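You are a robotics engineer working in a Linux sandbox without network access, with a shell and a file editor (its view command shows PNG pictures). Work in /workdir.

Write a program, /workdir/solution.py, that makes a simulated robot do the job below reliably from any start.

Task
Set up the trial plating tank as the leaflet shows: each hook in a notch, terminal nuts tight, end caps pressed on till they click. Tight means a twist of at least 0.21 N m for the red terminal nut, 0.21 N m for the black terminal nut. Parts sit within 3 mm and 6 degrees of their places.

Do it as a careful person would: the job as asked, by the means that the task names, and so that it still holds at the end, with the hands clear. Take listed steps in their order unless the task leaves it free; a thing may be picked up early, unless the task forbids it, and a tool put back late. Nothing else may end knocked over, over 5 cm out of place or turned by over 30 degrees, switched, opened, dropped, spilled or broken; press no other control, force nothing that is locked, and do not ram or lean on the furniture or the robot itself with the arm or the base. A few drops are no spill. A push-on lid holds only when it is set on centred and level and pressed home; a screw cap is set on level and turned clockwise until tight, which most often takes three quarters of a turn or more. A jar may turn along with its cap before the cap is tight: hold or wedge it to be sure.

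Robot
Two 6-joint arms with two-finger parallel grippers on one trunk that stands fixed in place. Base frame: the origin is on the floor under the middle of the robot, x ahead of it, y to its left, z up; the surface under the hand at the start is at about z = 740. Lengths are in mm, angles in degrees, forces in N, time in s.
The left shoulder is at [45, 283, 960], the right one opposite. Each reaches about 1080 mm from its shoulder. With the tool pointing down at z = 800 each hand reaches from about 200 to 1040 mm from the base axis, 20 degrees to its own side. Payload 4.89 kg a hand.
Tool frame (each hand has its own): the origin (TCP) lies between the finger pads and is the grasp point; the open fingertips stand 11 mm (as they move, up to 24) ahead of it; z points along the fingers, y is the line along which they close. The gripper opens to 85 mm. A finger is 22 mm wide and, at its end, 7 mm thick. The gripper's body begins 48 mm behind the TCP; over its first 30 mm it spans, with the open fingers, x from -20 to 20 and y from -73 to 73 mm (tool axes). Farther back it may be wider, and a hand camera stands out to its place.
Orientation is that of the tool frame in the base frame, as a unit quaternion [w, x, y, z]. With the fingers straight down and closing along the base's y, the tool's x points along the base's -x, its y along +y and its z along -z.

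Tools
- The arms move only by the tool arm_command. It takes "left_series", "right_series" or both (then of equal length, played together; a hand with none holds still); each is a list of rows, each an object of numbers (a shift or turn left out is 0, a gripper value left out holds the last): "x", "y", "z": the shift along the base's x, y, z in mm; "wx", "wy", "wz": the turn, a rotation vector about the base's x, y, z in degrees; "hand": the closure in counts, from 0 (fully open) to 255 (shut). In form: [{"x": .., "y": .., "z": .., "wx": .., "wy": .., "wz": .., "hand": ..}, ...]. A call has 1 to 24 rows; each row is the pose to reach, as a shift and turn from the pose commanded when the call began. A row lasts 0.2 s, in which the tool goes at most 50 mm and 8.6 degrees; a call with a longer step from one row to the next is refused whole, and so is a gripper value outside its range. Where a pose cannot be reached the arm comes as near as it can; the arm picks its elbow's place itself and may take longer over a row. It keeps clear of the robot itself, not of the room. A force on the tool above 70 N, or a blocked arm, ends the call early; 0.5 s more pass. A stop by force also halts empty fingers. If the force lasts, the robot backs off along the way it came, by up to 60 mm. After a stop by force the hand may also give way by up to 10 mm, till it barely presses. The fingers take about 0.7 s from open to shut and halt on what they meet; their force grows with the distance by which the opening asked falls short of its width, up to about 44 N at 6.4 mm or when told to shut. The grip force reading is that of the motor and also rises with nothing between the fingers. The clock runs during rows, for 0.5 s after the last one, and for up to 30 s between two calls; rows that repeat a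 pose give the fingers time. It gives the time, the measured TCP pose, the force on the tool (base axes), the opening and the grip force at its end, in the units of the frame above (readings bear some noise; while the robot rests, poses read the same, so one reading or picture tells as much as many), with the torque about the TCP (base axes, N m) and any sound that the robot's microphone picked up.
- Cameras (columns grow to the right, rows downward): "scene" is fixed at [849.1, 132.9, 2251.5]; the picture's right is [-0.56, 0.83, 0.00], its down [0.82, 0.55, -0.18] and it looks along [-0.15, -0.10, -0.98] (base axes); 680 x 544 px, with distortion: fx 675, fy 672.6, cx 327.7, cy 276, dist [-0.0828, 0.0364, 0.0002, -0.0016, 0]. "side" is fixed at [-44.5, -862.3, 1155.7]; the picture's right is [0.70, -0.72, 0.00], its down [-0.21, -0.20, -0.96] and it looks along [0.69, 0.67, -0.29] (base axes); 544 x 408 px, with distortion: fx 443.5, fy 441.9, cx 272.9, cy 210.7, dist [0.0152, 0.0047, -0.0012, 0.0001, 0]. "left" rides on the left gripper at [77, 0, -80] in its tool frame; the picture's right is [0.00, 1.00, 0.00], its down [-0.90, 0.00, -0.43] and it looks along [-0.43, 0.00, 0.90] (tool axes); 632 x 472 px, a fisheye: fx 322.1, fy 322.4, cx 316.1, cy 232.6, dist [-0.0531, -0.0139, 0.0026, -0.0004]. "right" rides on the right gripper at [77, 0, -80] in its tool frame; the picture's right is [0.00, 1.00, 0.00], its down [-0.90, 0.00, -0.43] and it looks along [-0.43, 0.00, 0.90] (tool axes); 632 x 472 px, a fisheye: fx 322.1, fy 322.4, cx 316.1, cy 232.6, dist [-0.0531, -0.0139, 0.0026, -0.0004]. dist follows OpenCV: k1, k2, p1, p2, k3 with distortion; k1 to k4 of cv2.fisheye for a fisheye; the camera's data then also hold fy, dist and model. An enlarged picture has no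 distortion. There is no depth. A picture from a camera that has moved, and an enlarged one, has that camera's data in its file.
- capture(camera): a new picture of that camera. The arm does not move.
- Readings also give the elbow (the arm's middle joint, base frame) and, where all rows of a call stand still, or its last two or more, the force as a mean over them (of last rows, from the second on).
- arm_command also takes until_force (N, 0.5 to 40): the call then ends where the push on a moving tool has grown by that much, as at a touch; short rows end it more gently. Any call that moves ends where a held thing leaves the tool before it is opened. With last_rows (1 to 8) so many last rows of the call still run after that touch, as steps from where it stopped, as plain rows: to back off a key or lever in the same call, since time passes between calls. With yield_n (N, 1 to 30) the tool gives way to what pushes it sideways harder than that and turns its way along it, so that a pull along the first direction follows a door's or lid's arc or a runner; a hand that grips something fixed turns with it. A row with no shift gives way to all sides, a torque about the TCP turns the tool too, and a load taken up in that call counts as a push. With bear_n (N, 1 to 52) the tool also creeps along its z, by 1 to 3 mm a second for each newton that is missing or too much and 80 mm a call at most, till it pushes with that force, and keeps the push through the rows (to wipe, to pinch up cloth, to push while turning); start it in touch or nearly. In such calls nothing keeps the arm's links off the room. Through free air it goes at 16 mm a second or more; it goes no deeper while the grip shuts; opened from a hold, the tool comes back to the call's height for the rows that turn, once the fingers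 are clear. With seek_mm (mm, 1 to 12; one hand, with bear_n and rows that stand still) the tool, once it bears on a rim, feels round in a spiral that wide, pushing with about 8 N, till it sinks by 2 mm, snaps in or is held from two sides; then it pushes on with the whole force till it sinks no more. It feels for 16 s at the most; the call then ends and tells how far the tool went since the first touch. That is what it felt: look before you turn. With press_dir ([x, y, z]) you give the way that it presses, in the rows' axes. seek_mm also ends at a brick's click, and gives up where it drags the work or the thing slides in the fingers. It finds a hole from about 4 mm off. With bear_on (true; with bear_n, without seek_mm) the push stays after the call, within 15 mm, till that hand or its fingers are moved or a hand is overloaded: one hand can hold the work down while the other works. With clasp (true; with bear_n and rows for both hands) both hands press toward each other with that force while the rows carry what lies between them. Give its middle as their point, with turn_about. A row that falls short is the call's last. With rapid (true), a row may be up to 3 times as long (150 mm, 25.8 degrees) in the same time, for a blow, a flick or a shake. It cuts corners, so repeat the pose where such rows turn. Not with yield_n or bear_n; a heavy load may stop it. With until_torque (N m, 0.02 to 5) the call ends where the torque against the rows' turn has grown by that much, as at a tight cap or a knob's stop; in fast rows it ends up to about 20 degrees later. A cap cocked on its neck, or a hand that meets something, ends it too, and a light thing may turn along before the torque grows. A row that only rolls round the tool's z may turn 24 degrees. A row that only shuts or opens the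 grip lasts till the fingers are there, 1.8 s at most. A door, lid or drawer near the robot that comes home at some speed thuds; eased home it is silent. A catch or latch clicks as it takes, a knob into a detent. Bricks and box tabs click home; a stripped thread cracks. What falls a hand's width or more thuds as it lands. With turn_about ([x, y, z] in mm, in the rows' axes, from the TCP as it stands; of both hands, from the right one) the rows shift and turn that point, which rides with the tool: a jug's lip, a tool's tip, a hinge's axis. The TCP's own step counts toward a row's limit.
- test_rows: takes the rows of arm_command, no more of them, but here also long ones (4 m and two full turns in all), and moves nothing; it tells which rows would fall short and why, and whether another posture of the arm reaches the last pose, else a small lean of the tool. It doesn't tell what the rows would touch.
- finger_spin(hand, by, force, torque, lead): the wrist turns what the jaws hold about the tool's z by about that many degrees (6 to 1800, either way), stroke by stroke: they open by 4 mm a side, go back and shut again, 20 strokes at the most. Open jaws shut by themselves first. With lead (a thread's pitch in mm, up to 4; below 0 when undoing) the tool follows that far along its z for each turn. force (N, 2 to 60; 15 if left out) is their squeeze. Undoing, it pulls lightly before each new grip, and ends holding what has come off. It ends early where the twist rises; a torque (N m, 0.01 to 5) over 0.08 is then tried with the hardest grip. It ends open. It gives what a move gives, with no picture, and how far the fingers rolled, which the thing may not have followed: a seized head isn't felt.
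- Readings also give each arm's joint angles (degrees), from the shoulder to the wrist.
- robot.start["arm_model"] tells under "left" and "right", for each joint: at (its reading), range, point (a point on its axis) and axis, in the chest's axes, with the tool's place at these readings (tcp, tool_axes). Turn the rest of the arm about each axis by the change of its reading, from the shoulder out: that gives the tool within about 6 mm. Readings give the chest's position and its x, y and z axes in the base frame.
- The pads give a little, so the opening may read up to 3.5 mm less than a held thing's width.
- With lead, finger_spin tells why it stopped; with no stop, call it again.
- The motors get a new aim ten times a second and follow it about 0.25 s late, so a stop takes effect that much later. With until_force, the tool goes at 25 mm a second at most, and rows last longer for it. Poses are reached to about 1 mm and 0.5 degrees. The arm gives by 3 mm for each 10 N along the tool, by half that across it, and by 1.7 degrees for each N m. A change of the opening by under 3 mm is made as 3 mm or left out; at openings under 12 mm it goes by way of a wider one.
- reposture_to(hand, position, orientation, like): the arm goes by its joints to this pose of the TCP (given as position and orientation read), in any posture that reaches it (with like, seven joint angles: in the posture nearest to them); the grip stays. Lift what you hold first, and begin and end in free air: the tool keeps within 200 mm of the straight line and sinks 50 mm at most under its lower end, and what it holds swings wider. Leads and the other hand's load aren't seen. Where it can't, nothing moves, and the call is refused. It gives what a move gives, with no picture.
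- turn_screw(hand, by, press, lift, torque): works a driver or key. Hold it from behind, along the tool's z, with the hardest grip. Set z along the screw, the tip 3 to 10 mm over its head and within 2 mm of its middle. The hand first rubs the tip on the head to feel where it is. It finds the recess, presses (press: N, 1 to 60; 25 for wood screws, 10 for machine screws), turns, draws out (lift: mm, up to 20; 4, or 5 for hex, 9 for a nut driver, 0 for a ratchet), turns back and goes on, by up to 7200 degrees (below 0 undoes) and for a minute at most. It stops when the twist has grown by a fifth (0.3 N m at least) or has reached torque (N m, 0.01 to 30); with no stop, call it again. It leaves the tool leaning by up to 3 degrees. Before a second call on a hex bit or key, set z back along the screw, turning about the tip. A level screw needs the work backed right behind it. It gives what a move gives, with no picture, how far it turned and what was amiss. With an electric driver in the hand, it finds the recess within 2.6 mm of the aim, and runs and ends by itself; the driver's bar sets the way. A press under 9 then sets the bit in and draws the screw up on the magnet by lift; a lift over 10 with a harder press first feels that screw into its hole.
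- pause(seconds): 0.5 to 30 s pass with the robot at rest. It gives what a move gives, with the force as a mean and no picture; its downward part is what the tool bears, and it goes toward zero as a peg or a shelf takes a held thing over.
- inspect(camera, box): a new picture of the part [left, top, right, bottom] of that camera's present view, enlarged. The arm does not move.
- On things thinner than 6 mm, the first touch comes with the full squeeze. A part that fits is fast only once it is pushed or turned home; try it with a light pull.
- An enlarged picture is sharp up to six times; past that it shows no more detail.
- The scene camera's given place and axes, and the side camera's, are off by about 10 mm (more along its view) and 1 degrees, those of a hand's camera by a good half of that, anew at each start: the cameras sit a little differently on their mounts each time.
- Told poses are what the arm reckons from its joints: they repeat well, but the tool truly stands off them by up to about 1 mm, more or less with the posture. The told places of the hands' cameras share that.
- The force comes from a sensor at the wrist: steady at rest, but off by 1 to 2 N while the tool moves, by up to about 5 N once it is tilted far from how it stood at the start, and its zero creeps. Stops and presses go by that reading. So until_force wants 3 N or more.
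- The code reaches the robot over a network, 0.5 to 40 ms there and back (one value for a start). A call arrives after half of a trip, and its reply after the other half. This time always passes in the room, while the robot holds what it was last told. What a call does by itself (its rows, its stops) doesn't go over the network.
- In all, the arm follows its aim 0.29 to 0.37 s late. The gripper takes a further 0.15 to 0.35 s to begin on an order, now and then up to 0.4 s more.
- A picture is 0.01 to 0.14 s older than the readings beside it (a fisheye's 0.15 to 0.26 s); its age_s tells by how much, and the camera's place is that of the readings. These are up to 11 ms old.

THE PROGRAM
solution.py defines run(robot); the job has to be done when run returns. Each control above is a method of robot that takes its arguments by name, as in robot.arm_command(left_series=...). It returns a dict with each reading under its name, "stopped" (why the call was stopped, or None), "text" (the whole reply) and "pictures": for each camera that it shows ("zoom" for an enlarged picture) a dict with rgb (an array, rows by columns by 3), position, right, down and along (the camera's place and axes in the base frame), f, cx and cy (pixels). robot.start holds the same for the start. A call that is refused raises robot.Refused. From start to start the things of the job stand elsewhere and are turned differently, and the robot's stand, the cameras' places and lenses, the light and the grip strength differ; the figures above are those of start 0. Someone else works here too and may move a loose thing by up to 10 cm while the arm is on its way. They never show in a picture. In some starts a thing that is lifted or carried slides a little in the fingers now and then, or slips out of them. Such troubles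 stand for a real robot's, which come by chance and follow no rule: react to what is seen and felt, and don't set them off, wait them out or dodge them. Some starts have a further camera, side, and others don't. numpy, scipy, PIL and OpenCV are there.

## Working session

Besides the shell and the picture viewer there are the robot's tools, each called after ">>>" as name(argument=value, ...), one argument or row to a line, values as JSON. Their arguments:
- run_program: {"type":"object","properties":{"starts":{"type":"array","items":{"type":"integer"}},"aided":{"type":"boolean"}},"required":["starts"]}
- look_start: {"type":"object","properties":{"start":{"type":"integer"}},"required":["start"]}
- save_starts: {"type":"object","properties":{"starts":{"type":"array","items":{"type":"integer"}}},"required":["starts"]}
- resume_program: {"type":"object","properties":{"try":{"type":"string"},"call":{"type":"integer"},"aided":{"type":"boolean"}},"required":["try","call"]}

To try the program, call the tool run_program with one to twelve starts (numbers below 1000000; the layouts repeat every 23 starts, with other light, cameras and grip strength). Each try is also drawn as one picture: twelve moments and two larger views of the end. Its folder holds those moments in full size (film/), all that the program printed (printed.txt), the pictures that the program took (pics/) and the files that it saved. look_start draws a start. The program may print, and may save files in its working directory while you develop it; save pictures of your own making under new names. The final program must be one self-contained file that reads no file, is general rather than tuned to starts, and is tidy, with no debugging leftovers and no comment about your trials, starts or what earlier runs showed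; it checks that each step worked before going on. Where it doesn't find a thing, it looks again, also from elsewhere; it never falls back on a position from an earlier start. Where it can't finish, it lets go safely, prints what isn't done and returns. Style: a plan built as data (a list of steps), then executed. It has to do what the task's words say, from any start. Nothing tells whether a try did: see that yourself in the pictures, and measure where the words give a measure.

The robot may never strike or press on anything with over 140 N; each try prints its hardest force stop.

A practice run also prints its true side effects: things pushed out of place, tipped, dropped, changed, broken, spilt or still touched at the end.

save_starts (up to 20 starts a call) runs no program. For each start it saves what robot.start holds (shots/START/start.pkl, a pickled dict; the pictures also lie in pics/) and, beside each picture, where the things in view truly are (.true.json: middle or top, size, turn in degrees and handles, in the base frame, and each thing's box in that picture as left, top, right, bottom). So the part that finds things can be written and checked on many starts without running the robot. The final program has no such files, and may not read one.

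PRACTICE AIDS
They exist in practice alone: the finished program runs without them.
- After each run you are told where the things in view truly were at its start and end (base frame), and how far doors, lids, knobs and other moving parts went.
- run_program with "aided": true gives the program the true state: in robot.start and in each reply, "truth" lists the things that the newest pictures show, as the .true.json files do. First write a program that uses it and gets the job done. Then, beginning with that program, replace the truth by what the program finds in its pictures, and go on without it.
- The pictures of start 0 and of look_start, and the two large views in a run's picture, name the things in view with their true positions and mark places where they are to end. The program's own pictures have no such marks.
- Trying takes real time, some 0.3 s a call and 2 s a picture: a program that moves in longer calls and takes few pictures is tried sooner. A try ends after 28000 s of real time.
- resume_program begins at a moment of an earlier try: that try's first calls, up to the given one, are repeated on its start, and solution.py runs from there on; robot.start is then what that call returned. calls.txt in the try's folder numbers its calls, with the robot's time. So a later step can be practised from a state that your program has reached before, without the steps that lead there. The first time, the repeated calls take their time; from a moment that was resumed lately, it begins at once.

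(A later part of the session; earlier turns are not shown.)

```bash
cd /workdir && cat src/55_detect.py
```

```text
# ---------------------------------------------------------------------------------------------
# Finding things: guesses from corners, rods and spots of colour, tested against the pictures
# ---------------------------------------------------------------------------------------------

def corners(lines, reach):
    """For each two lines at right angles: their frame, the gap between them, and their spans in it."""
    ways, middles = unit(lines[:, 1] - lines[:, 0]), lines.mean(1)
    a, b = np.nonzero((np.abs(ways @ ways.T) < 0.1) & (cdist(middles, middles) < reach))
    longer = norm(lines[a, 1] - lines[a, 0]) > 0.8 * norm(lines[b, 1] - lines[b, 0])
    a, b = a[longer], b[longer]
    R = frame(cross(ways[a], ways[b]), ways[a])
    origin = middles[a] + ways[a] * ((middles[b] - middles[a]) * ways[a]).sum(1, keepdims=True)
    spans = np.stack([((lines[k] - origin[:, None]) * R[:, None, :, axis]).sum(2) for axis, k in enumerate((a, b))], 1)
    return pose(R, origin), ((middles[b] - origin) * R[:, :, 2]).sum(1), spans


def distinct(poses, shape, count, apart=4.0):
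    """The first so many poses that differ from each other."""
    marks, kept = apply(poses, np.array([shape.bounds[0], shape.bounds[1], shape.middle + 20 * EX])), []
    left = np.ones(len(poses), bool)
    while left.any() and len(kept) < count:
        kept.append(left.argmax())
        left &= norm(marks - marks[kept[-1]]).max(1) > apart
    return poses[kept]


def corner_guesses(shape, lines, weights, shortest, admits, count):
    """Poses that lay two edges of the shape on two of the lines, best first by the other lines they meet."""
    edges = shape.lines[norm(shape.lines[:, 1] - shape.lines[:, 0]) > shortest]
    own, own_gaps, own_spans = corners(np.vstack([edges, edges[:, ::-1]]), 1e4)
    lengths = norm(lines[:, 1] - lines[:, 0])
    usable = np.nonzero((lengths > shortest) & (lengths < 2.1 * shape.radius))[0]
    poses = [np.zeros((0, 4, 4))]
    for T, gap, spans in zip(*corners(lines[usable[np.argsort(-weights[usable])[:350]]], 1.2 * shape.radius)):
        k = np.nonzero(np.abs(own_gaps - gap) < 1.6)[0]
        shared = np.minimum(own_spans[k, :, 1], spans[:, 1]) - np.maximum(own_spans[k, :, 0], spans[:, 0])
        alike = (shared > 0.8 * np.ptp(spans, axis=1)) & (shared > 0.3 * np.ptp(own_spans[k], axis=2))
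        poses.append(T @ inverse(own[k[alike.all(1)]]))
    poses = np.concatenate(poses)
    poses = poses[admits(poses)]
    cell, low = 1.2, shape.bounds[0] - 4
    high = np.minimum(shape.bounds[1], shape.lines.max((0, 1))) + 4
    low = np.maximum(low, shape.lines.min((0, 1)) - 4)
    grid = np.zeros(((high - low) / cell).astype(int) + 1, np.uint8)
    for line in shape.lines:
        first, last = ((line.min(0) - low) / cell - 0.8).astype(int), ((line.max(0) - low) / cell + 1.8).astype(int)
        grid[tuple(map(slice, first, last))] |= np.uint8(1 << np.abs(line[1] - line[0]).argmax())
    points, whose = along_lines(lines, shape.radius / 14)
    ways, worth = unit(lines[:, 1] - lines[:, 0])[whose], np.minimum(weights, 12)[whose]
    middles, score = apply(poses, shape.middle[None])[:, 0], np.zeros(len(poses))
    patches = np.unique((middles // 25) @ (1, 1e3, 1e6), return_inverse=True)[1]
    for patch in range(patches.max(initial=-1) + 1):
        members = np.nonzero(patches == patch)[0]
        near = norm(points - middles[members].mean(0)) < shape.radius + 15
        for k in np.array_split(members, len(members) // 300 + 1):
            at = np.clip(((apply(inverse(poses[k]), points[near]) - low) / cell).astype(int), 0, np.array(grid.shape) - 1)
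            bits = (np.abs(ways[near] @ poses[k, :3, :3]) > 0.985) @ (1, 2, 4)
            score[k] = ((grid[at[..., 0], at[..., 1], at[..., 2]] & bits) > 0) @ worth[near]
    return distinct(poses[np.argsort(-score)[:20000]], shape, count)


def rod_guesses(shape, lines, weights, views, admits):
    """Poses that lay an instrument's rod along one of the lines, and its head on edges of the views."""
    length, poses = -shape.bounds[0, 2], [np.zeros((0, 4, 4))]
    spans = norm(lines[:, 1] - lines[:, 0])
    for k in [k for k in np.argsort(-weights * spans) if 20 < spans[k] < length + 5][:200]:
        for near, far in (lines[k], lines[k, ::-1]):
            axis = unit(near - far)
            poses.append(pose(frame(axis, cross(axis, (0.6, 0.1, 0.8))),
                              near + np.outer(np.arange(0, max(length - spans[k], 1), 5), axis)))
    poses = np.concatenate(poses)
    poses = poses[admits(poses)]
    rims = np.nonzero(norm(shape.points[:, :2]) > 11)[0][::4]
    found = np.reshape([glance(shape.points[rims], shape.tangents[rims], poses, view, 1.8) for view in views], (len(views), -1))
    return distinct(poses[np.argsort(-np.nansum(found, 0) / (np.isfinite(found).sum(0) + 1))], shape, 60)


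def spot_guesses(shape, spot, top):
    """Poses of a round part whose head is at the spot: upright, upside down, then lying."""
    head = np.array([0, 0, min(shape.bounds[1, 2] / 2, 13)])
    length = head[2] - shape.bounds[0, 2]
    rise = np.clip((spot[2] - top - 3) / length, 0, 0.9) if length > 40 else 0
    ways = bearing(np.arange(0, 360, 8 if length > 40 else 30)) * np.sqrt(1 - rise ** 2) + rise * EZ
    R = frame(np.vstack([EZ, -EZ, ways]), (0.6, 0.1, 0.8))
    poses = pose(R, spot - R @ head)
    lowest = apply(poses, shape.skin)[..., 2].min(1) - top
    return moved(poses, np.outer(lowest * (lowest < 5), -EZ))


def colour_spots(views, top):
    """Points in space at which several views show a small round patch of each tint."""
    peaks = {tint: [] for tint in ("red", "dark", "pale")}
    for number, view in enumerate(views):
        size = 7.5 * view.f / ((view.eye[2] - top) / max(-view.rays(view.size / 2)[2], 0.4))
        shrink = min(1, 4 / size)
        lab = cv2.resize(view.lab(), None, fx=shrink, fy=shrink, interpolation=cv2.INTER_AREA)
        for tint, (blend, least) in zip(peaks, (((0, 1, 0), 5), ((-1, 0, -0.5), 5), ((0.1, 0, -1), 0.9))):
            smooth = cv2.GaussianBlur(lab @ np.float32(blend), (0, 0), size * shrink)
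            xx, yy, xy = (cv2.Sobel(smooth, cv2.CV_32F, *order) / 4 for order in ((2, 0), (0, 2), (1, 1)))
            bulge = (-(xx + yy) / 2 - np.hypot((xx - yy) / 2, xy)) * 2 * (size * shrink) ** 2
            rows, columns = np.nonzero((bulge == cv2.dilate(bulge, np.ones((9, 9)))) & (bulge > least))
            best = np.argsort(-bulge[rows, columns])[:30]
            rays = view.rays((np.c_[columns, rows][best] + 0.5) / shrink - 0.5)
            peaks[tint] += [np.r_[number, view.eye, ray, b] for ray, b in zip(rays, bulge[rows, columns][best])]
    return {tint: crossings(np.array(rays).reshape(-1, 8), top) for tint, rays in peaks.items()}


def crossings(rays, top, within=7.0):
    """Points that sight lines (view number, eye, direction, strength) of several views pass, each
    with the sum of their strengths. Points just over the bench need fewer of them."""
    number, eye, way = rays[:, 0], rays[:, 1:4], rays[:, 4:7]
    a, b = np.nonzero((number[:, None] < number) & (way @ way.T < 0.985))
    normal = cross(way[a], way[b])
    ranges = (cross(eye[b] - eye[a], way[b]) * normal).sum(1) / (normal * normal).sum(1)
    points = eye[a] + way[a] * ranges[:, None]
    points = points[(np.abs(((eye[b] - eye[a]) * unit(normal)).sum(1)) < 4) & (ranges > 80)
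                    & (points[:, 2] > top + 18) & (points[:, 2] < top + 170)]
    low = eye + way * ((top + 11 - eye[:, 2]) / np.minimum(way[:, 2], -0.1))[:, None]
    points, bonus = np.vstack([low, points]), np.r_[np.full(len(low), 1.6), np.ones(len(points))]
    ranges = points @ way.T - (eye * way).sum(1)
    votes = np.maximum(1 - (cdist(points, eye, "sqeuclidean") - ranges ** 2) / within ** 2, 0) * bonus[:, None]
    found, sums = [], votes.sum(1)
    while len(points) and len(found) < 120 and sums.max() > 2.1:
        k = sums.argmax()
        used = votes[k] > 0
        across = np.eye(3) - way[used, :, None] * way[used, None]
        spot = low[used].mean(0) if k < len(low) else np.linalg.solve(across.sum(0), (across @ eye[used, :, None]).sum(0))[:, 0]
        found.append((spot, rays[used, 7].sum()))
        sums -= votes[:, used].sum(1)
        votes[:, used] = 0
    return found


def tint_of(points, views, others):
    """What the thing at these points looks to be made of."""
    colours = [np.zeros((0, 3))]
    for view in views:
        columns, rows = view.project(points[view.sees(points, others)])[0].round().astype(int).T
        colours.append(view.rgb[rows, columns] + 4.0)
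    colours = np.concatenate(colours)
    if not len(colours):
        return None
    level = np.median([np.percentile(view.rgb[::16, ::16, 1], 75) for view in views])
    green, blue, light = np.median(np.c_[colours[:, 1:] / colours[:, :2], colours[:, 1] / level], axis=0)
    if green < 0.74:
        return "red" if blue > 0.8 else "copper"
    if blue < 0.62:
        return "brass"
    return "blue" if green > 1.35 and blue > 1.25 else "dark" if light < 0.45 else "grey" if light < 0.8 else "pale"


STEEL = ("dark", "grey", "pale")
TINTS = {"heater": ("red",), "air pipe": ("blue",), "thermometer": STEEL + ("brass", "copper"),
         "anode bar": ("copper", "red"), "cathode bar": ("brass",), "red nut": ("red", "copper"),
         "black nut": STEEL[:2], "cap": STEEL[1:], "panel": ("brass",), "anode": STEEL}
SPOTS = {"heater": "red", "red nut": "red", "black nut": "dark", "cap": "pale"}


def twins(kind, T):
    """The pose and others that look much like it."""
    middle = SHAPES[kind].middle
    if kind in HANGERS:
        turns = [((0, 9.8, 0), EZ, 180), ((0, 9.8, -69.5), EY, 180), ((0, 9.8, -69.5), EX, 180)]
        turns += [((0, 9.8, -103.5), EX, angle) for angle in (-12, -6, 6, 12)]
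    elif kind in BARS:
        turns = [(middle, EX, angle) for angle in (90, 180, 270)]
    elif kind == "heater":
        turns = [(middle, EZ, angle) for angle in range(30, 180, 30)]
    else:
        turns = [] if kind in INSTRUMENTS + FIXTURES else [(middle, EX, 180)]
    return [T] + [T @ shift(*point) @ turn(axis, angle) @ shift(*np.negative(point)) for point, axis, angle in turns]


class Finder:
    """Finds things in one set of views."""

    def __init__(self, world, views):
        self.world, self.views = world, views
        self._lines = self._spots = None

    @property
    def lines(self):
        return self.unexplained(170)

    def unexplained(self, height):
        """Those lines in space, up to a height, that no known thing accounts for."""
        if self._lines is None:
            self._lines = raise_lines(self.views, self.world.top, 2.3 if len(self.views) > 9 else 1.7)
        lines, weights = self._lines
        points = np.linspace(lines[:, 0], lines[:, 1], 5, axis=1)
        gap = np.min([np.full(points.shape[:2], 99)] + [thing.shape.distance(apply(inverse(thing.pose), points))
                                                         for thing in self.world.things], 0)
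        free = ((gap < 1.8).sum(1) < 4) & (points[..., 2].min(1) < self.world.top + height)
        return lines[free], weights[free]

    def spots(self, tint):
        """Spots of a tint that no known thing accounts for, the plainest first."""
        if self._spots is None:
            self._spots = colour_spots(self.views, self.world.top)
        found = [(strength / (1 + sum(view.sees(spot[None], self.world.things)[0] for view in self.views)), spot)
                 for spot, strength in self._spots[tint] if 2 < self.world.gaps(spot[None], 0, bench=False, clutter=False)[0]
                 and self.world.gaps(spot[None], 0)[0] < 24]
        return [spot for _, spot in sorted(found, key=lambda pair: -pair[0])]

    def possible(self, kind, poses, give=4.0, skip=()):
        """Which poses stand in nothing else, and do not float."""
        if kind in FIXTURES:
            facing = (poses[:, 0, 0] > 0.8) | (kind != "shelf")
            return facing & (poses[:, 2, 2] > 0.997) & (np.abs(poses[:, 2, 3] - self.world.top) < 7)
        shape = SHAPES[kind]
        skin = apply(poses, shape.sparse_skin)
        lowest = skin[..., 2].min(1) - self.world.top
        result = (lowest > -give) & (lowest < 150)
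        cores = apply(poses[result], shape.cores)
        result[result] = ((self.world.clearance(skin[result], 0, skip, far=22) < 20)
                          & (self.world.clearance(cores, 0, skip, far=2, clutter=False) > 1.5 - give))
        return result

    def showing(self, shape, T, others, count):
        """The views that show most of a thing, from different sides."""
        points = apply(T, shape.points[::max(1, len(shape.points) // 24)])
        worth = np.array([view.sees(points, others).mean() for view in self.views])
        ways, chosen = unit(np.reshape([view.eye for view in self.views], (-1, 3)) - points.mean(0)), []
        while len(chosen) < count and worth.max(initial=0) > 0.04:
            chosen.append(worth.argmax())
            worth = worth * np.clip(angle_between(ways, ways[chosen[-1]]) / 30, 0.3, 1)
            worth[chosen] = 0
        return [self.views[k] for k in chosen]

    def tested(self, kind, T, rough=False, skip=()):
        """The thing that a guess leads to; its score is 0 if that cannot be."""
        shape, others = SHAPES[kind], self.world.without(*skip)
        views = self.showing(shape, T, others, 4 if rough else 12)
        slack = (20, 20, 5, 0.05, 0.05, 30) if kind in FIXTURES else FREE
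        thin = max(1, len(shape.points) // (70 if rough else 500))
        T = slid(shape, T, views, others) if rough and kind in SMALL else T
        T, tally = fit(shape, T, views, others, (3, 1.5, 0.8) if rough else (2, 1.2, 0.7, 0.5), slack, thin=thin)
        sound = len(views) > 1 and self.possible(kind, T[None], 2.5, skip)[0]
        sound = sound and (kind in FIXTURES or tint_of(apply(T, shape.cores), views, others) in TINTS[kind])
        thing = Thing(kind, shape, T, support(tally) * sound * (1.3 if kind == "thermometer" else 1))
        if sound and kind in NUTS and T[2, 2] < 0.9:
            boss = apply(T, 6.5 * bearing(np.arange(0, 360, 45)) - 0.1 * EZ)
            thing.score += 0.09 if tint_of(boss, views, others + [thing]) in ("brass", "copper") else -0.09
        return thing

    def best_twin(self, kinds, T, skip=()):
        found = [self.tested(kind, twin, False, skip) for kind in kinds for twin in twins(kind, T)
                 if self.possible(kind, twin[None], 6, skip)[0]]
        return max(found, key=lambda thing: thing.score, default=Thing(kinds[0], SHAPES[kinds[0]], T))

    def guesses(self, kind):
        """Batches of poses to try, the likeliest first."""
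        shape, things = SHAPES[kind], self.world.things
        if len(shape.boxes):
            shortest, count = (30, 10) if kind in FIXTURES else (8, 70 if kind in HANGERS else 25)
            yield corner_guesses(shape, *self.lines, shortest, lambda poses: self.possible(kind, poses), count)
        if kind in INSTRUMENTS:
            yield [stand.pose @ shift(0, y, 110.2) @ turn(EZ, roll)
                   for stand in self.world.all("stand") for y in (-58, 0, 58) for roll in (0, 60, 120)]
            yield rod_guesses(shape, *self.lines, self.views, lambda poses: self.possible(kind, poses, 6))
        if kind in SPOTS:
            probe, poses = SHAPES["cap"], []
            for rank, spot in enumerate(self.spots(SPOTS[kind])):
                T = pose(None, spot - probe.middle)
                if rank < 12 or tint_of(apply(T, probe.cores), self.showing(probe, T, things, 6), things) in TINTS[kind]:
                    poses.append(spot_guesses(shape, spot, self.world.top))
            poses = np.reshape(poses, (len(poses), -1 if poses else 3, 4, 4))
            for batch in (poses[:12, :2], poses[12:, 0], poses[:4, 2:], poses[4:24 if kind in SMALL else 0, 2:]):
                batch = batch.reshape(-1, 4, 4)
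                yield batch[self.possible(kind, batch, 6)]

    def find(self, kind, count, least):
        """Add up to so many things of a kind to the world, and give them."""
        found = []
        for batch in self.guesses(kind):
            for guess in sorted((self.tested(kind, T, True) for T in batch), key=lambda thing: -thing.score)[:count + 8]:
                if (guess.score > least - 0.1 and self.possible(kind, guess.pose[None], 2.5)[0]
                        and all(norm(guess.middle - other.middle) > 9 for other in self.world.all(kind))):
                    thing = self.best_twin([kind], guess.pose)
                    if thing.score > least:
                        self.add(thing)
                        found.append(thing)
                    if len(found) == count:
                        return found
        return found

    def add(self, thing):
        self.world.things.append(thing)
        if thing.kind == "tank":
            self.world.top = thing.pose[2, 3]
        if thing.kind == "shelf":
            self.world.things.append(Thing("leaflet", SHAPES["leaflet"], thing.pose @ LEAFLET_ON_SHELF))
```

```bash
cd /workdir && cat src/60_scout.py
```

```text
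# ---------------------------------------------------------------------------------------------
# Looking: the overview, close looks, and the search for what is missing
# ---------------------------------------------------------------------------------------------

OVERVIEW = {  # the camera's place, the spot of the bench that it looks at, its heading
    "right": [((420, -200, 1200), (560, -150), 0), ((330, -100, 1200), (330, -100), 0),
              ((380, -20, 1170), (600, -130), -20), ((560, 50, 1230), (680, -120), -60),
              ((620, -150, 1250), (760, -200), -30), ((710, -100, 1260), (880, -170), -20),
              ((750, -330, 1260), (920, -380), 0), ((740, -430, 1260), (900, -620), -30),
              ((740, -620, 1260), (890, -540), 30), ((600, -680, 1220), (880, -620), 10),
              ((620, -620, 1220), (720, -450), 80), ((420, -620, 1170), (600, -420), 60),
              ((560, -480, 1220), (490, -340), 100), ((440, -620, 1200), (330, -600), 100),
              ((520, -720, 1220), (520, -680), 20), ((330, -500, 1200), (350, -620), -20),
              ((400, -500, 1220), (500, -480), 0), ((350, -380, 1170), (600, -330), 30),
              ((450, -300, 1170), (820, -150), 10), ((600, -380, 1250), (760, -400), 0),
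              ((480, -330, 1200), (620, -500), -45), ((600, -280, 1220), (480, -280), -70),
              ((330, -250, 1200), (330, -400), -60)],
    "left": [((420, 200, 1200), (560, 200), 0), ((330, 250, 1200), (330, 100), -40), ((380, 20, 1170), (620, 130), 20),
             ((560, -50, 1230), (700, 120), 60), ((560, 160, 1220), (490, 20), -100), ((450, 200, 1170), (820, 50), -10),
             ((620, 150, 1250), (760, 200), 30), ((720, 130, 1260), (870, 130), 20), ((720, 330, 1260), (880, 500), 40),
             ((600, 380, 1250), (760, 330), 0), ((760, 560, 1260), (880, 480), -20), ((620, 600, 1220), (740, 350), -80),
             ((420, 620, 1170), (620, 380), -60), ((420, 420, 1200), (350, 420), -40), ((350, 380, 1170), (600, 330), -30)],
}
UNSEEN = Shape([box((200, 1500), 1500, (0, 900)), box((800, 1500), 1500, (0, 1000)), box((880, 1500), 1500, (0, 1120))],
               grain=900)
LIKELY, SURE, CONFIRMED = 0.44, 0.57, 0.46


def disc(middle, radius):
    return middle + np.vstack([radius * bearing(np.arange(0, 360, 30)), radius / 2 * bearing(np.arange(15, 360, 60)), [0 * EZ]])


class Scout:
    def __init__(self, rig):
        self.rig, self.world = rig, rig.world

    def missing(self):
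        counts = {kind: count - len(self.world.all(kind)) for kind, count in STOCK.items()}
        return {kind: count for kind, count in counts.items() if count > 0}

    def overview(self):
        views = []
        for arm in self.rig.arms:
            if not arm.other.parked:
                arm.other.park()
            for eye, spot, way in OVERVIEW[arm.name]:
                with suppress(Setback):
                    arm.travel(arm.aimed(np.array(eye, float), np.array([*spot, BENCH]), way, 17))
                    views.append(arm.picture())
        return views

    def survey(self):
        """Calibrate the cameras and find everything."""
        self.world.things = [Thing("unseen", UNSEEN, np.eye(4))]
        views = self.overview()
        calibrate(self.rig.arms, views)
        self.world.things = []
        finder = Finder(self.world, views)
        for kind in FIXTURES:
            finder.find(kind, 1, LIKELY)
        if not self.world.all("tank"):
            raise Setback("the tank was not found")
        found = self.harvest(finder, LIKELY)
        self.note_clutter(finder)
        self.follow_up(finder, found)
        self.note_clutter(finder)

    def harvest(self, finder, least):
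        """Find what is missing in these views; what was found may account for what hid another."""
        found = []
        while True:
            new = [thing for kind, count in self.missing().items() if kind not in FIXTURES
                   for thing in finder.find(kind, count, least)]
            found += new
            if not any(thing.kind in HANGERS for thing in new):
                return found

    def note_clutter(self, finder):
        """Take strong lines that nothing accounts for as the tops of other things; tall ones reach to the wall."""
        lines, weights = finder.unexplained(400)
        points, whose = along_lines(lines, 5)
        height, gap = points[:, 2] - self.world.top, self.world.gaps(points, 0, far=200, bench=False, clutter=False)
        apart = (np.abs(points[:, 1] - self.world.tank.middle[1]) > 330) & (gap > 45)
        points = points[(height > 3) & (gap > 9) & (weights[whose] > np.where(apart, 3.2, np.where(height < 30, 6, 14)))]
        tall = points[points[:, 2] > self.world.top + 40]
        tall = tall[self.world.gaps(tall, 0, far=60, bench=False, clutter=False) > 45]
        cells = np.unique((tall // 12).astype(int), axis=0) * 12 + 6
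        backs = [np.array([x, y, z]) + (back, 0, -drop) for x, y, z in cells for drop in np.arange(0, z - self.world.top, 20)
                 for back in (range(0, 200, 25) if x > self.wall - 260 else (0,))]
        self.world.clutter = cKDTree(np.vstack([points, np.unique(np.array(backs).reshape(-1, 3) // 8, axis=0) * 8 + 4]))

    @property
    def wall(self):
        shelves = self.world.all("shelf")
        return shelves[0].pose[0, 3] + 225 if shelves else self.world.tank.middle[0] + 400

    def follow_up(self, finder, found, wanted=None):
        """Look closely at doubtful finds, then at the likeliest places for what is still missing."""
        for thing in sorted(found, key=lambda thing: thing.score):
            if thing.score < SURE and thing in self.world.things:
                self.confirm(thing)
        x, y = np.meshgrid(np.arange(250, self.wall - 10, 20), np.arange(-760, 560, 20))
        cells = np.c_[x.ravel(), y.ravel(), np.full(x.size, self.world.top + 14)]
        cells = cells[self.world.gaps(cells, 0, bench=False, clutter=False) > 1]
        for shelf in self.world.all("shelf"):
            under = apply(inverse(shelf.pose), cells)
            cells = cells[(under[:, 0] < 60) | (np.abs(under[:, 1]) > 215)]
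        blind = np.clip(1 - sum(view.sees(cells, self.world.things) for view in finder.views) / 7, 0.02, 1)
        unvisited, around = np.ones(len(cells)), cdist(cells, cells) < 75
        for _ in range(14):
            kinds = [kind for kind in self.missing() if kind not in FIXTURES and wanted in (None, kind)]
            if not kinds:
                return
            lines, weights = finder.lines
            points, whose = along_lines(lines, 5)
            hints = [(points, np.minimum(weights[whose], 8) / 12 * (points[:, 2] < self.world.top + 120))]
            hints += [(spot[None], 14 / (2 + rank)) for kind in kinds if kind in SMALL
                      for rank, spot in enumerate(finder.spots(SPOTS[kind])[:4])]
            signs = sum(((cdist(cells[:, :2], p[:, :2]) < 14) * w).sum(1) for p, w in hints)
            kin = [group for group in (HANGERS + SMALL + ("rack",), INSTRUMENTS + BARS + ("stand",))
                   if set(group) & set(kinds)]
            kin = np.array([thing.middle for thing in self.world.all("tank", *sum(kin, ()))])
            promise = (blind + np.minimum(signs, 3)) * unvisited * np.exp(-cdist(cells, kin).min(1) / 130)
            near = around[(around @ promise).argmax()]
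            place = np.average(cells[near], 0, promise[near] + 1e-9)
            unvisited[norm(cells - place) < 85] *= 0.12
            self.comb(place, 85, cells[near][np.argsort(-promise[near])[:24]])

    def comb(self, place, radius, points=None, views=()):
        """Look at a place from all sides and find what is missing there."""
        ring = disc(place, radius)
        views = list(views) + self.look(ring if points is None else points, 6, ring, views)
        found = self.harvest(Finder(self.world, views), CONFIRMED) if len(views) > 2 else []
        for thing in found:
            if thing.score < SURE - 0.05 and norm(thing.middle - place) > 20:
                self.confirm(thing, False)

    def search(self, kind, place):
        """Find a lost part again: round the place, else over the whole bench."""
        self.comb(np.array([place[0], place[1], self.world.top + 14]), 140)
        if kind in self.missing():
            finder = Finder(self.world, self.overview())
            self.follow_up(finder, self.harvest(finder, LIKELY), kind)

    def confirm(self, thing, comb=True):
        """Look closely at a thing and mend its pose; if it is not there, forget it and look round."""
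        points = apply(thing.pose, thing.shape.points)
        frame_points = np.vstack([points, disc(thing.middle, 45)])
        views, points = [], points[::max(1, len(points) // 40)]
        for count in (3, 2):
            views += self.look(points, count, frame_points, views, (thing,))
            best = Finder(self.world, views).best_twin([thing.kind], thing.pose, (thing,))
            if best.score > CONFIRMED + 0.05 * (count == 3):
                thing.pose, thing.score = best.pose, best.score
                self.refresh(views, thing)
                return True
        self.world.things.remove(thing)
        if comb:
            self.comb(np.array([*thing.middle[:2], self.world.top + 14]), 110, None, views)
        return False

    def refresh(self, views, *but):
        """Mend the poses of other loose things that these views show well."""
        finder = Finder(self.world, views)
        for thing in self.world.without(*but):
            if thing.kind in STOCK and thing.kind not in FIXTURES and not thing.seat:
                points = apply(thing.pose, thing.shape.points[::7])
                if sum(view.sees(points, self.world.without(thing)).mean() > 0.6 for view in views) > 2:
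                    better = finder.tested(thing.kind, thing.pose, False, (thing,))
                    if better.score > SURE - 0.05:
                        thing.pose, thing.score = better.pose, better.score

    def viewpoints(self, arm, points, frame_points, count, earlier, skip):
        """Tool poses from which an arm's camera sees the points from different sides, and their worth."""
        target = (frame_points.min(0) + frame_points.max(0)) / 2
        ways = np.array([bearing(a) * np.sin(t) + EZ * np.cos(t) for t in np.radians((9, 24, 40, 56))
                         for a in np.arange(0, 360, 60 if t < 0.2 else 24)])
        nearest = max(230, 2.3 * norm(frame_points - target).max())
        eyes = np.vstack([target + ways * (nearest + further) for further in (0, 100, 220)])
        poses = arm.aimed(eyes[:, None], target, np.arange(0, 360, 45))
        q = arm.joints(poses)
        usable = np.isfinite(q[..., 0]) & (poses[..., 2, 2] < -0.45)
        others = [thing for thing in self.world.without(*skip)
                  if thing.kind in FIXTURES + ("leaflet",) or norm(thing.middle - target) < thing.shape.radius + 70]
        seen = np.ones((len(eyes), len(points)), bool)
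        for other in others:
            local = inverse(other.pose)
            seen &= ~other.shape.hides(np.tile(apply(local, points), (len(eyes), 1)),
                                       np.repeat(apply(local, eyes), len(points), 0)).reshape(seen.shape)
        ways, need = unit(eyes - target), np.ones(len(points))
        merit = (nearest / norm(eyes - target)) ** 0.6 * (0.7 + 0.3 * ways[:, 2])
        for view in earlier:
            merit *= np.clip(angle_between(ways, view.eye - target) / 35, 0.1, 1)
        chosen, worth, last = [], 0, arm.angles
        while len(chosen) < count and usable.any():
            gain = merit * (seen @ need + 0.01) * usable.any(1)
            k = gain.argmax()
            options = np.nonzero(usable[k])[0]
            gap = arm.clearance(q[k, options], False)
            usable[k] = False
            if gap.max() > 18:
                effort = norm((q[k, options] - last) * (1, 1, 1, 1, 1, 0.7)) + 1e3 * (gap < 18) - 4 * gap
                chosen.append(poses[k, options[effort.argmin()]])
                last, worth, need = q[k, options[effort.argmin()]], worth + gain[k], need * np.where(seen[k], 0.65, 1)
                merit *= np.clip(angle_between(ways, ways[k]) / 35, 0.1, 1)
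        return chosen, worth

    def look(self, points, count, frame_points=None, earlier=(), skip=(), arms=None):
        """Pictures of the points from different sides, with the frame's points in them."""
        frame_points = points if frame_points is None else frame_points
        plans = [(arm, *self.viewpoints(arm, points, frame_points, count, earlier, skip))
                 for arm in arms or self.rig.arms if not arm.held]
        arm, poses, _ = max(plans, key=lambda plan: plan[2] * (1 if plan[0].parked else 1.15))
        views = []
        while poses:
            with suppress(Setback):
                arm.travel(poses.pop(int(norm(arm.joints(np.array(poses)) - arm.angles).argmin())))
                views.append(arm.picture(frame_points))
        return views
```

```bash
cd /workdir && cat src/70_grips.py src/90_job.py
```

```text
# ---------------------------------------------------------------------------------------------
# Grips. A hold is the tool's pose in the frame of the part that it holds.
# ---------------------------------------------------------------------------------------------

ALL_ROUND = bearing(np.arange(0, 180, 15))
GAPE, NARROW_GAPE = 14.0, 7.0


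def grip_sites(kind):
    """Where a part may be pinched: a point between the pads, the axes along which they may close, the width."""
    if kind in HANGERS:
        thickness = np.ptp(SHAPES[kind].boxes[-1, :, 1])
        return ([((0, y, z), [EX], 20) for y, z in ((0, 6), (2, -4), (9.7, -14), (9.7, -24))]
                + [((0, 9.8, z), [EX], 38) for z in (-47, -65, -88)]
                + [((0, 0, 0), [EY], 23.4)] + [((0, 9.8, z), [EY], thickness) for z in (-55, -85)])
    if kind in BARS:
        ridges = SHAPES[kind].boxes[3:, :, 0].mean(1)
        return ([((x, 0, 7), [EY], 13.2) for x in (0, -18, 18, -36, 36, -65, 65)]
                + [((x, 0, 7.5), [EZ], 15) for x in ridges])
    if kind in SMALL:
        height, width = SHAPES[kind].bounds[1, 2], 2 * SHAPES[kind].bounds[1, 0]
        return [((0, 0, 0.62 * height), ALL_ROUND, width), ((0, 0, height / 2), [EZ], height)]
    head, rod = {"heater": (26, 13.6), "thermometer": (32, 5.9), "air pipe": (24, 7.8)}[kind]
    return [((0, 0, 18 if kind == "heater" else 9), ALL_ROUND, head)] + [((0, 0, z), ALL_ROUND[::2], rod) for z in (-30, -60)]


def looseness(kind, holds, width):
    """A cost for each hold, from how little of the pads touches the part; infinite if it cannot be had."""
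    shape, tip = SHAPES[kind], finger_reach(width)
    pad = np.array([(x, 0, tip - z) for x in range(-10, 11, 2) for z in np.r_[0.5:8, 9:36:2]])
    touch = np.all([shape.distance(apply(holds, pad + EY * side * (width / 2 - 0.5))) < 0 for side in SIDES], 0)
    weight = touch / np.maximum(touch.sum(1, keepdims=True), 1)
    centre = weight @ pad
    grasp = np.sqrt((weight * norm(pad - centre[:, None]) ** 2).sum(1)) + 0.1
    bite = (touch * (tip - pad[:, 2])).max(1) + 0.1
    lever = norm(apply(inverse(holds), shape.middle[None])[:, 0] - centre)
    cost = 7 / bite + (0.12 if kind in BARS else 0.025) * lever / grasp + 0.08 * np.abs(centre[:, 0])
    balls = gripper_balls(width + NARROW_GAPE, True)
    for back in (0, 20, 45):
        usable = np.nonzero((bite > 2) & np.isfinite(cost))[0]
        gap = shape.distance(apply(holds[usable] @ shift(z=-back), balls[:, :3])) - balls[:, 3]
        cost[usable[gap.min(1) < 2.5]] = np.inf
    return np.where(bite > 2, cost, np.inf)


@cache
def grips(kind):
    """Holds, their widths and their costs."""
    found = []
    for anchor, axes, width in grip_sites(kind):
        ways = np.array([(apply(turn(axis, np.arange(0, 360, 15)), [EX if axis[2] else EZ])[:, 0], [axis] * 24) for axis in axes])
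        z, y = ways.transpose(1, 0, 2, 3).reshape(2, -1, 3)
        depths = (-2, 1.5, 4, 7) if kind in SMALL + INSTRUMENTS else (0, 2, 3.5, 6, 10)
        holds = np.vstack([pose(frame(z, cross(y, z)), anchor + z * (depth - finger_reach(width))) for depth in depths])
        cost = looseness(kind, holds, width)
        holds, cost = holds[np.isfinite(cost)], cost[np.isfinite(cost)]
        found += [(holds @ turn(EZ, flip), np.full(len(cost), float(width)), cost) for flip in (0, 180)]
    return tuple(np.concatenate(column) for column in zip(*found))


def rests(kind):
    """The ways in which a part lies stable on the bench (which way is down in its frame), and how
    many further moves each of them calls for."""
    if kind in HANGERS:
        return [((0, -89, -20.5), 0), (EY, 0.3), ((47.5, 0, 9), 0.3), ((-47.5, 0, 9), 0.3)]
    if kind in BARS:
        return [(-EZ, 0), (EZ, 1)]
    around = bearing(np.arange(0, 360, 15))
    if kind in SMALL:
        return [(-EZ, 0), (EZ, 2)] + [(way, 1) for way in around]
    slope = {"heater": 0.068, "thermometer": 0.138, "air pipe": 0.047}[kind]
    return [(way - slope * EZ, 0) for way in around]


@dataclass(eq=False)
class Step:
    """Seat a part of a kind at a place in the tank's frame."""
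    label: str
    kind: str
    place: tuple

    @property
    def turns(self):
        """How the part may be turned about the vertical."""
        return (0,) if self.kind in HANGERS else (0, 180) if self.kind in BARS + ("heater",) else range(0, 360, 15)

    @property
    def entry(self):
        """How far over its seat the part is quite free."""
        return 125 if self.kind in HANGERS else 100 if self.kind in INSTRUMENTS else POST_TOP - self.place[2]

    @property
    def drops(self):
        """How far over its seat it may be let go."""
        return (0, 3, 6) if self.kind in HANGERS + INSTRUMENTS else (0,)


@dataclass
class Move:
    """What to do next with a part: pick, seat, pass or rest it. The part is to be at the pose, and
    the arm's tool at the hold, its fingers open by gape more than the width."""
    cost: float
    action: str = None
    arm: Arm = None
    pose: np.ndarray = None
    hold: np.ndarray = None
    width: float = 0.0
    gape: float = GAPE
    drop: float = 0.0
    way_out: np.ndarray = None


NO_MOVE = Move(np.inf)
PASS_COST, REST_COST, STAND_OFF = 2.0, 4.5, 70.0


def tilt_of(tools):
    return angle_between(tools[..., :3, 2], -EZ)


def cheapest(moves):
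    return min(moves, key=lambda move: move.cost, default=NO_MOVE)


class Planner:
    """Chooses the moves that take one part to the seat of a step; with no step, to a free place on the bench."""

    def __init__(self, rig, part, step):
        self.rig, self.world, self.part, self.step = rig, rig.world, part, step
        self.holds, self.widths, self.costs = grips(part.kind)
        self.skip, self._takers, self._places = (part,), {}, None

    def strain(self, arm, tools, opening, stand_off=None):
        """A cost for the tool at each pose, from its tilt and from how near it comes to things and
        to the joints' limits; infinite where it cannot be. stand_off is a shift that must be free too."""
        q, cost = arm.joints(tools), (tilt_of(tools) / 55) ** 2
        cost += np.maximum(0, 1 - np.minimum(q - arm.limits[0], arm.limits[1] - q).min(1) / 15)
        cost[~np.isfinite(cost)] = np.inf
        balls, worst, snagged = gripper_balls(opening, True), np.full(len(tools), 9.0), np.zeros(len(tools), bool)
        for share in (0,) if stand_off is None else (0, 1, 0.15, 0.4, 0.7):
            k = np.nonzero(np.isfinite(cost))[0]
            there = moved(tools[k], share * np.broadcast_to(stand_off, (len(tools), 3))[k]) if share else tools[k]
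            centres = apply(there, balls[:, :3])
            gap = np.where((centres[..., 2] - balls[:, 3]).min(1) < self.world.top + 0.2, -1.0, 9.0)
            gap[gap > 0] = self.world.clearance(centres[gap > 0], balls[:, 3], self.skip, 5, bench=False, clutter=False)
            if share in (0, 1):
                links = arm.clearance(arm.joints(there[gap > 1]), False, opening, self.skip, links_only=not share)
                gap[gap > 1] = np.where(links > 4, gap[gap > 1], -1)
                snagged[k[gap > 1]] |= self.world.snags(centres[gap > 1, ::3], balls[::3, 3])
            worst[k] = np.minimum(worst[k], gap)
            cost[worst < 1] = np.inf
        return cost + 0.3 * np.maximum(4.5 - worst, 0) + 2.5 * snagged

    def seating(self, arm, hold, width):
        """The best way to seat the part with this hold."""
        step = self.step
        if step is None or not self.suits(hold[None], width)[0]:
            return NO_MOVE
        seats = self.world.tank.pose @ shift(*step.place) @ turn(EZ, np.array(step.turns))
        for drop in step.drops:
            tools = moved(seats, drop * EZ) @ hold
            cost = self.strain(arm, tools, width + 10, (step.entry + 25) * EZ) + 0.15 * drop
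            usable = np.isfinite(cost)
            cost[usable] = np.maximum(cost[usable], self.strain(arm, tools[usable], width + 10, -STAND_OFF * tools[usable, :3, 2]))
            if np.isfinite(cost).any():
                effort = np.nan_to_num(np.abs(arm.joints(tools)[:, 5])) / 400
                return Move(cost.min(), "seat", arm, seats[(cost + effort).argmin()], hold, width, drop=drop)
        return NO_MOVE

    def suits(self, holds, widths):
        """Which holds can seat this kind of part at all."""
        kind, tilt = self.part.kind, tilt_of(holds)
        tips = holds[:, :3, 3] + holds[:, :3, 2] * np.reshape(finger_reach(widths), (-1, 1))
        if kind in SMALL:
            return (tilt < 5) & (tips[:, 2] > (7 if kind in NUTS else 3))
        if kind in BARS:
            return (tilt < 50) & (np.abs(holds[:, 1, 1]) > 0.9) & (np.abs(tips[:, 0]) < 45)
        return (tilt < 50) & (tips[:, 2] > (-15 if kind in HANGERS else -4))

    def takers(self, arm):
        """The best ways for an arm to seat the part if it may take it as it likes."""
        if arm not in self._takers:
            options = np.nonzero(self.suits(self.holds, self.widths))[0] if self.step else np.zeros(0, int)
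            if len(self.step.turns if self.step else ()) > 2:
                options = options[np.abs(self.holds[options, 1, 1]) > 0.999]
            merit = self.costs[options] + (tilt_of(self.holds[options]) / 55) ** 2
            moves = [(k, self.seating(arm, self.holds[k], self.widths[k]))
                     for k in options[np.argsort(merit)][:140 if self.part.kind in BARS else 14]]
            self._takers[arm] = sorted(((move.cost + self.costs[k], move) for k, move in moves if move.action),
                                       key=lambda pair: pair[0])
        return self._takers[arm]

    def passing(self, arm, hold, width, limit):
        """The best way to hand the part to the other arm for seating."""
        own = gripper_balls(width + GAPE, True)
        own_tree = cKDTree(np.vstack([apply(hold @ shift(z=-back), own[:, :3]) for back in (0, 25)]))
        rolls = turn(EZ, np.arange(0, 360, 45) if self.step and len(self.step.turns) > 2 else np.zeros(1))
        tries = 0
        for cost, taker in self.takers(arm.other):
            if cost + PASS_COST >= limit or tries > 5:
                break
            balls = gripper_balls(taker.width + GAPE, True)
            for theirs in rolls @ taker.hold:
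                distance, nearest = own_tree.query(apply(theirs, balls[:, :3]), 6)
                if (distance - balls[:, 3:] - own[nearest % len(own), 3]).min() > 3:
                    tries += 1
                    strain, where = self.meeting(arm, hold, width, theirs, taker.width)
                    if np.isfinite(strain):
                        return Move(cost + PASS_COST + strain, "pass", arm.other, where, theirs, taker.width)
        return NO_MOVE

    def meeting(self, arm, hold, width, theirs, their_width):
        """Cost and pose of the part at which both arms can have their holds on it."""
        level = frame(-(hold[:3, 2] + theirs[:3, 2]) + 1e-3, hold[:3, 2] - theirs[:3, 2] + 1e-3 * EX).T
        turns = np.array([turn(EZ, np.arange(0, 360, 20)) @ turn(EX, a) @ turn(EY, b) @ pose(level)
                          for a in (0, -35, 35, -70, 70) for b in (0, -25, 25)]).reshape(-1, 4, 4)
        places = np.array([(x, y, self.world.top + z) for x in (400, 500) for y in (0, -150, 150) for z in (170, 280)])
        poses = moved(turns @ shift(*-self.part.shape.middle), places[:, None]).reshape(-1, 4, 4)
        over_tank = (np.abs(apply(inverse(self.world.tank.pose), places)[:, :2]) < (190, 150)).all(1)
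        cost = np.repeat((places[:, 2] - self.world.top) / 500 + over_tank, len(turns))
        sides = ((arm, hold, width), (arm.other, theirs, their_width))
        for one, its, _ in sides:
            for tools in (poses @ its, poses @ its @ shift(z=-STAND_OFF)):
                q = one.joints(tools)
                cost += 0.1 * (tilt_of(tools) / 55) ** 2 + np.maximum(0, 1 - np.minimum(q - one.limits[0], one.limits[1] - q).min(1) / 20)
        best = np.argsort(cost)[:min(60, np.isfinite(cost).sum())]
        for k in np.array_split(best, 4):
            if not len(k):
                break
            joints = [one.joints(poses[k] @ its) for one, its, _ in sides]
            (a, a_sizes), (b, b_sizes) = (one.balls(q, size + GAPE, False) for (one, _, size), q in zip(sides, joints))
            apart = norm(a[:, :, None] - b[:, None]) - a_sizes[:, None] - b_sizes
            gap = np.minimum(apart[:, :LINKS].min((1, 2)), apart[:, :, :LINKS].min((1, 2)))
            for one, its, size in sides:
                for back in (0, STAND_OFF):
                    gap = np.minimum(gap, one.clearance(one.joints(poses[k] @ its @ shift(z=-back)), False, size + GAPE, self.skip))
            gap = np.minimum(gap, self.world.clearance(apply(poses[k], self.part.shape.sparse_skin), 0, self.skip))
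            if gap.max() > 25:
                return cost[k[(gap > 25).argmax()]], poses[k[(gap > 25).argmax()]]
        return np.inf, None

    def free_places(self):
        """The two roomiest places near the front of the bench."""
        if self._places is None:
            cells = np.array([(x, y, self.world.top + 8) for x in range(350, 520, 25) for y in range(-500, 500, 25)], float)
            merit = self.world.gaps(cells, 0, self.skip, 150, bench=False) - 0.08 * np.abs(cells[:, 1]) - 0.1 * np.abs(cells[:, 0] - 420)
            first = cells[merit.argmax()]
            self._places = [first, cells[(merit - 1e3 * (norm(cells - first) < 180)).argmax()]]
        return self._places

    def resting(self, arm, hold, width):
        """The best way to put the part down where it is easy to take up again."""
        shape, poses, cost = self.part.shape, [], []
        for down, further in rests(self.part.kind):
            lying = pose(frame(-unit(down), (0.6, 0.1, 0.8)).T) @ shift(*-shape.middle)
            if tilt_of(lying @ hold) < 62 and abs((lying @ hold)[2, 1]) < 0.3:
                lying = moved(lying, EZ * (1 - apply(lying, shape.skin)[:, 2].min()))
                poses += [moved(turn(EZ, np.arange(0, 360, 30)) @ lying, (*place[:2], self.world.top)) for place in self.free_places()]
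                cost += [REST_COST * (1 + further)] * 24
        if not poses:
            return NO_MOVE
        poses, cost = np.vstack(poses), np.array(cost)
        cost += 0.15 * np.maximum(0, 30 - self.world.clearance(apply(poses, shape.sparse_skin), 0, self.skip, bench=False))
        cost += self.strain(arm, poses @ hold, width + GAPE, -STAND_OFF * (poses @ hold)[:, :3, 2])
        return Move(cost.min(), "rest", arm, poses[cost.argmin()], hold, width) if np.isfinite(cost.min()) else NO_MOVE

    def onward(self, arm, hold, width, limit=np.inf):
        """The best next move for an arm that has this hold on the part."""
        best = self.seating(arm, hold, width)
        if min(best.cost, limit) > PASS_COST + 0.5:
            best = cheapest([best, self.passing(arm, hold, width, min(best.cost, limit))])
        if min(best.cost, limit) > REST_COST:
            best = cheapest([best, self.resting(arm, hold, width)])
        return best

    def way_out(self, arm, hold, width):
        """Cost and tool poses of the best way to take the part out into free air."""
        part, tool = self.part, self.part.pose @ hold
        skin, balls = apply(part.pose, part.shape.skin), gripper_balls(width, True)
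        loose = [thing for thing in self.world.without(part) if thing.kind in STOCK and thing.kind not in FIXTURES and not thing.seat]
        axis = np.linspace(0, part.shape.bounds[0, 2], 30)[:, None] * EZ
        holders = [thing for thing in self.world.all("stand", "tank") if (part.kind in INSTRUMENTS or part.seat)
                   and thing.shape.distance(apply(inverse(thing.pose) @ part.pose, axis)).min() < -1.5]
        back, headings = -tool[:3, 2], bearing(np.degrees(np.arctan2(-tool[1, 2], -tool[0, 2])) + np.array([0, 45, -45, 90, -90, 180]))
        ways = [[part.pose[:3, 2] * 125]] if holders else [[70 * EZ], [150 * EZ], [6 * EZ, 130 * back]] + [
            [rise * EZ, run * way, 70 * EZ] for run in (30, 80, 150) for rise in (5, 22) for way in headings]
        fixed, best = [part, *loose, *holders], (np.inf, None)
        allowed = np.minimum(self.world.gaps(skin, 0, fixed, bench=False, clutter=False) - 1, 1.5)
        for number, legs in enumerate(ways):
            if 0.03 * number > best[0]:
                break
            corners = np.cumsum(legs, 0)
            shifts = np.vstack([np.linspace(a, b, int(norm(b - a) / 5) + 2)[1:] for a, b in zip([0 * EZ, *corners], corners)])
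            if (self.world.clearance(skin + corners[-1], 0, [part], 12) < 10 or not arm.reaches(moved(tool, shifts)).all()
                    or (self.world.gaps(skin + shifts[:, None], 0, fixed, 3, bench=False, clutter=False) < allowed).any()
                    or arm.clearance(arm.joints(moved(tool, corners[-1:])), False, width, [part])[0] < 4
                    or self.world.clearance(apply(moved(tool, shifts[::2]), balls[:, :3]), balls[:, 3], [part, *loose], 3, clutter=False).min() < 0.2):
                continue
            brushes = self.world.clearance(skin + shifts[:, None], 0, self.world.without(*loose), 3, bench=False, clutter=False).min() < -1
            cost = 0.03 * number + 2 * brushes
            best = min(best, (cost, moved(tool, corners)), key=lambda pair: pair[0])
        return best

    def picking(self):
        """The best way to pick the part up from where it lies."""
        options, tools = [], self.part.pose @ self.holds
        for arm, width in itertools.product(self.rig.arms, np.unique(self.widths)):
            k = np.nonzero((self.widths == width) & (tilt_of(tools) < 80) & (np.abs(tools[:, 2, 1]) < 0.6))[0]
            for gape, extra in ((GAPE, 0), (NARROW_GAPE, 1)):
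                cost = self.strain(arm, tools[k], width + gape, -STAND_OFF * tools[k, :3, 2]) + self.costs[k] + extra
                cost += 3 * np.abs(tools[k, 2, 1]) * (abs(self.part.pose[2, 2]) < 0.3)
                for failed in self.part.failed:
                    cost += 2 * np.exp(-norm(self.holds[k, :3, 3] - failed[:3, 3]) / 12)
                options += [(c, arm, j, gape) for c, j in zip(cost, k) if np.isfinite(c)]
                k = k[~np.isfinite(cost)]
        best, tried = NO_MOVE, []
        for cost, arm, k, gape in sorted(options, key=lambda option: option[0]):
            hold, width = self.holds[k], self.widths[k]
            if cost >= best.cost or len(tried) > 150:
                break
            if any(one is arm and dot(hold[:3, :3], other[:3, :3]).min() > 0.99 and norm(hold[:3, 3] - other[:3, 3]) < 9
                   for one, other in tried):
                continue
            onward = self.onward(arm, hold, width, best.cost - cost).cost
            tried += [(arm, hold)] * bool(np.isfinite(onward))
            if cost + onward < best.cost:
                extra, way_out = self.way_out(arm, hold, width)
                best = cheapest([best, Move(cost + onward + extra, "pick", arm, self.part.pose, hold, width, gape, 0, way_out)])
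        return best


# ---------------------------------------------------------------------------------------------
# The job, in the leaflet's order
# ---------------------------------------------------------------------------------------------

ON_BAR, IN_NOTCH = DECK + BAR_END, DECK + NOTCH
PLAN = [
    Step("heater in its hole", "heater", (-70, HOLE_Y, DECK)),
    Step("thermometer in its hole", "thermometer", (0, HOLE_Y, DECK)),
    Step("air pipe in its hole", "air pipe", (70, HOLE_Y, DECK)),
    Step("front anode bar", "anode bar", (0, FRONT_Y, DECK)),
    Step("cathode bar", "cathode bar", (0, MIDDLE_Y, DECK)),
    Step("back anode bar", "anode bar", (0, BACK_Y, DECK)),
    Step("front red nut", "red nut", (POST_X, FRONT_Y, ON_BAR)),
    Step("black nut", "black nut", (-POST_X, MIDDLE_Y, ON_BAR)),
    Step("back red nut", "red nut", (POST_X, BACK_Y, ON_BAR)),
    Step("front end cap", "cap", (-POST_X, FRONT_Y, ON_BAR)),
    Step("middle end cap", "cap", (POST_X, MIDDLE_Y, ON_BAR)),
    Step("back end cap", "cap", (-POST_X, BACK_Y, ON_BAR)),
    *(Step(f"panel at {x} mm", "panel", (x, MIDDLE_Y, IN_NOTCH)) for x in (-60, 0, 60)),
    *(Step(f"{name} anode at {x} mm", "anode", (x, y, IN_NOTCH))
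      for name, y in (("front", FRONT_Y), ("back", BACK_Y)) for x in (-40, 40)),
]
```

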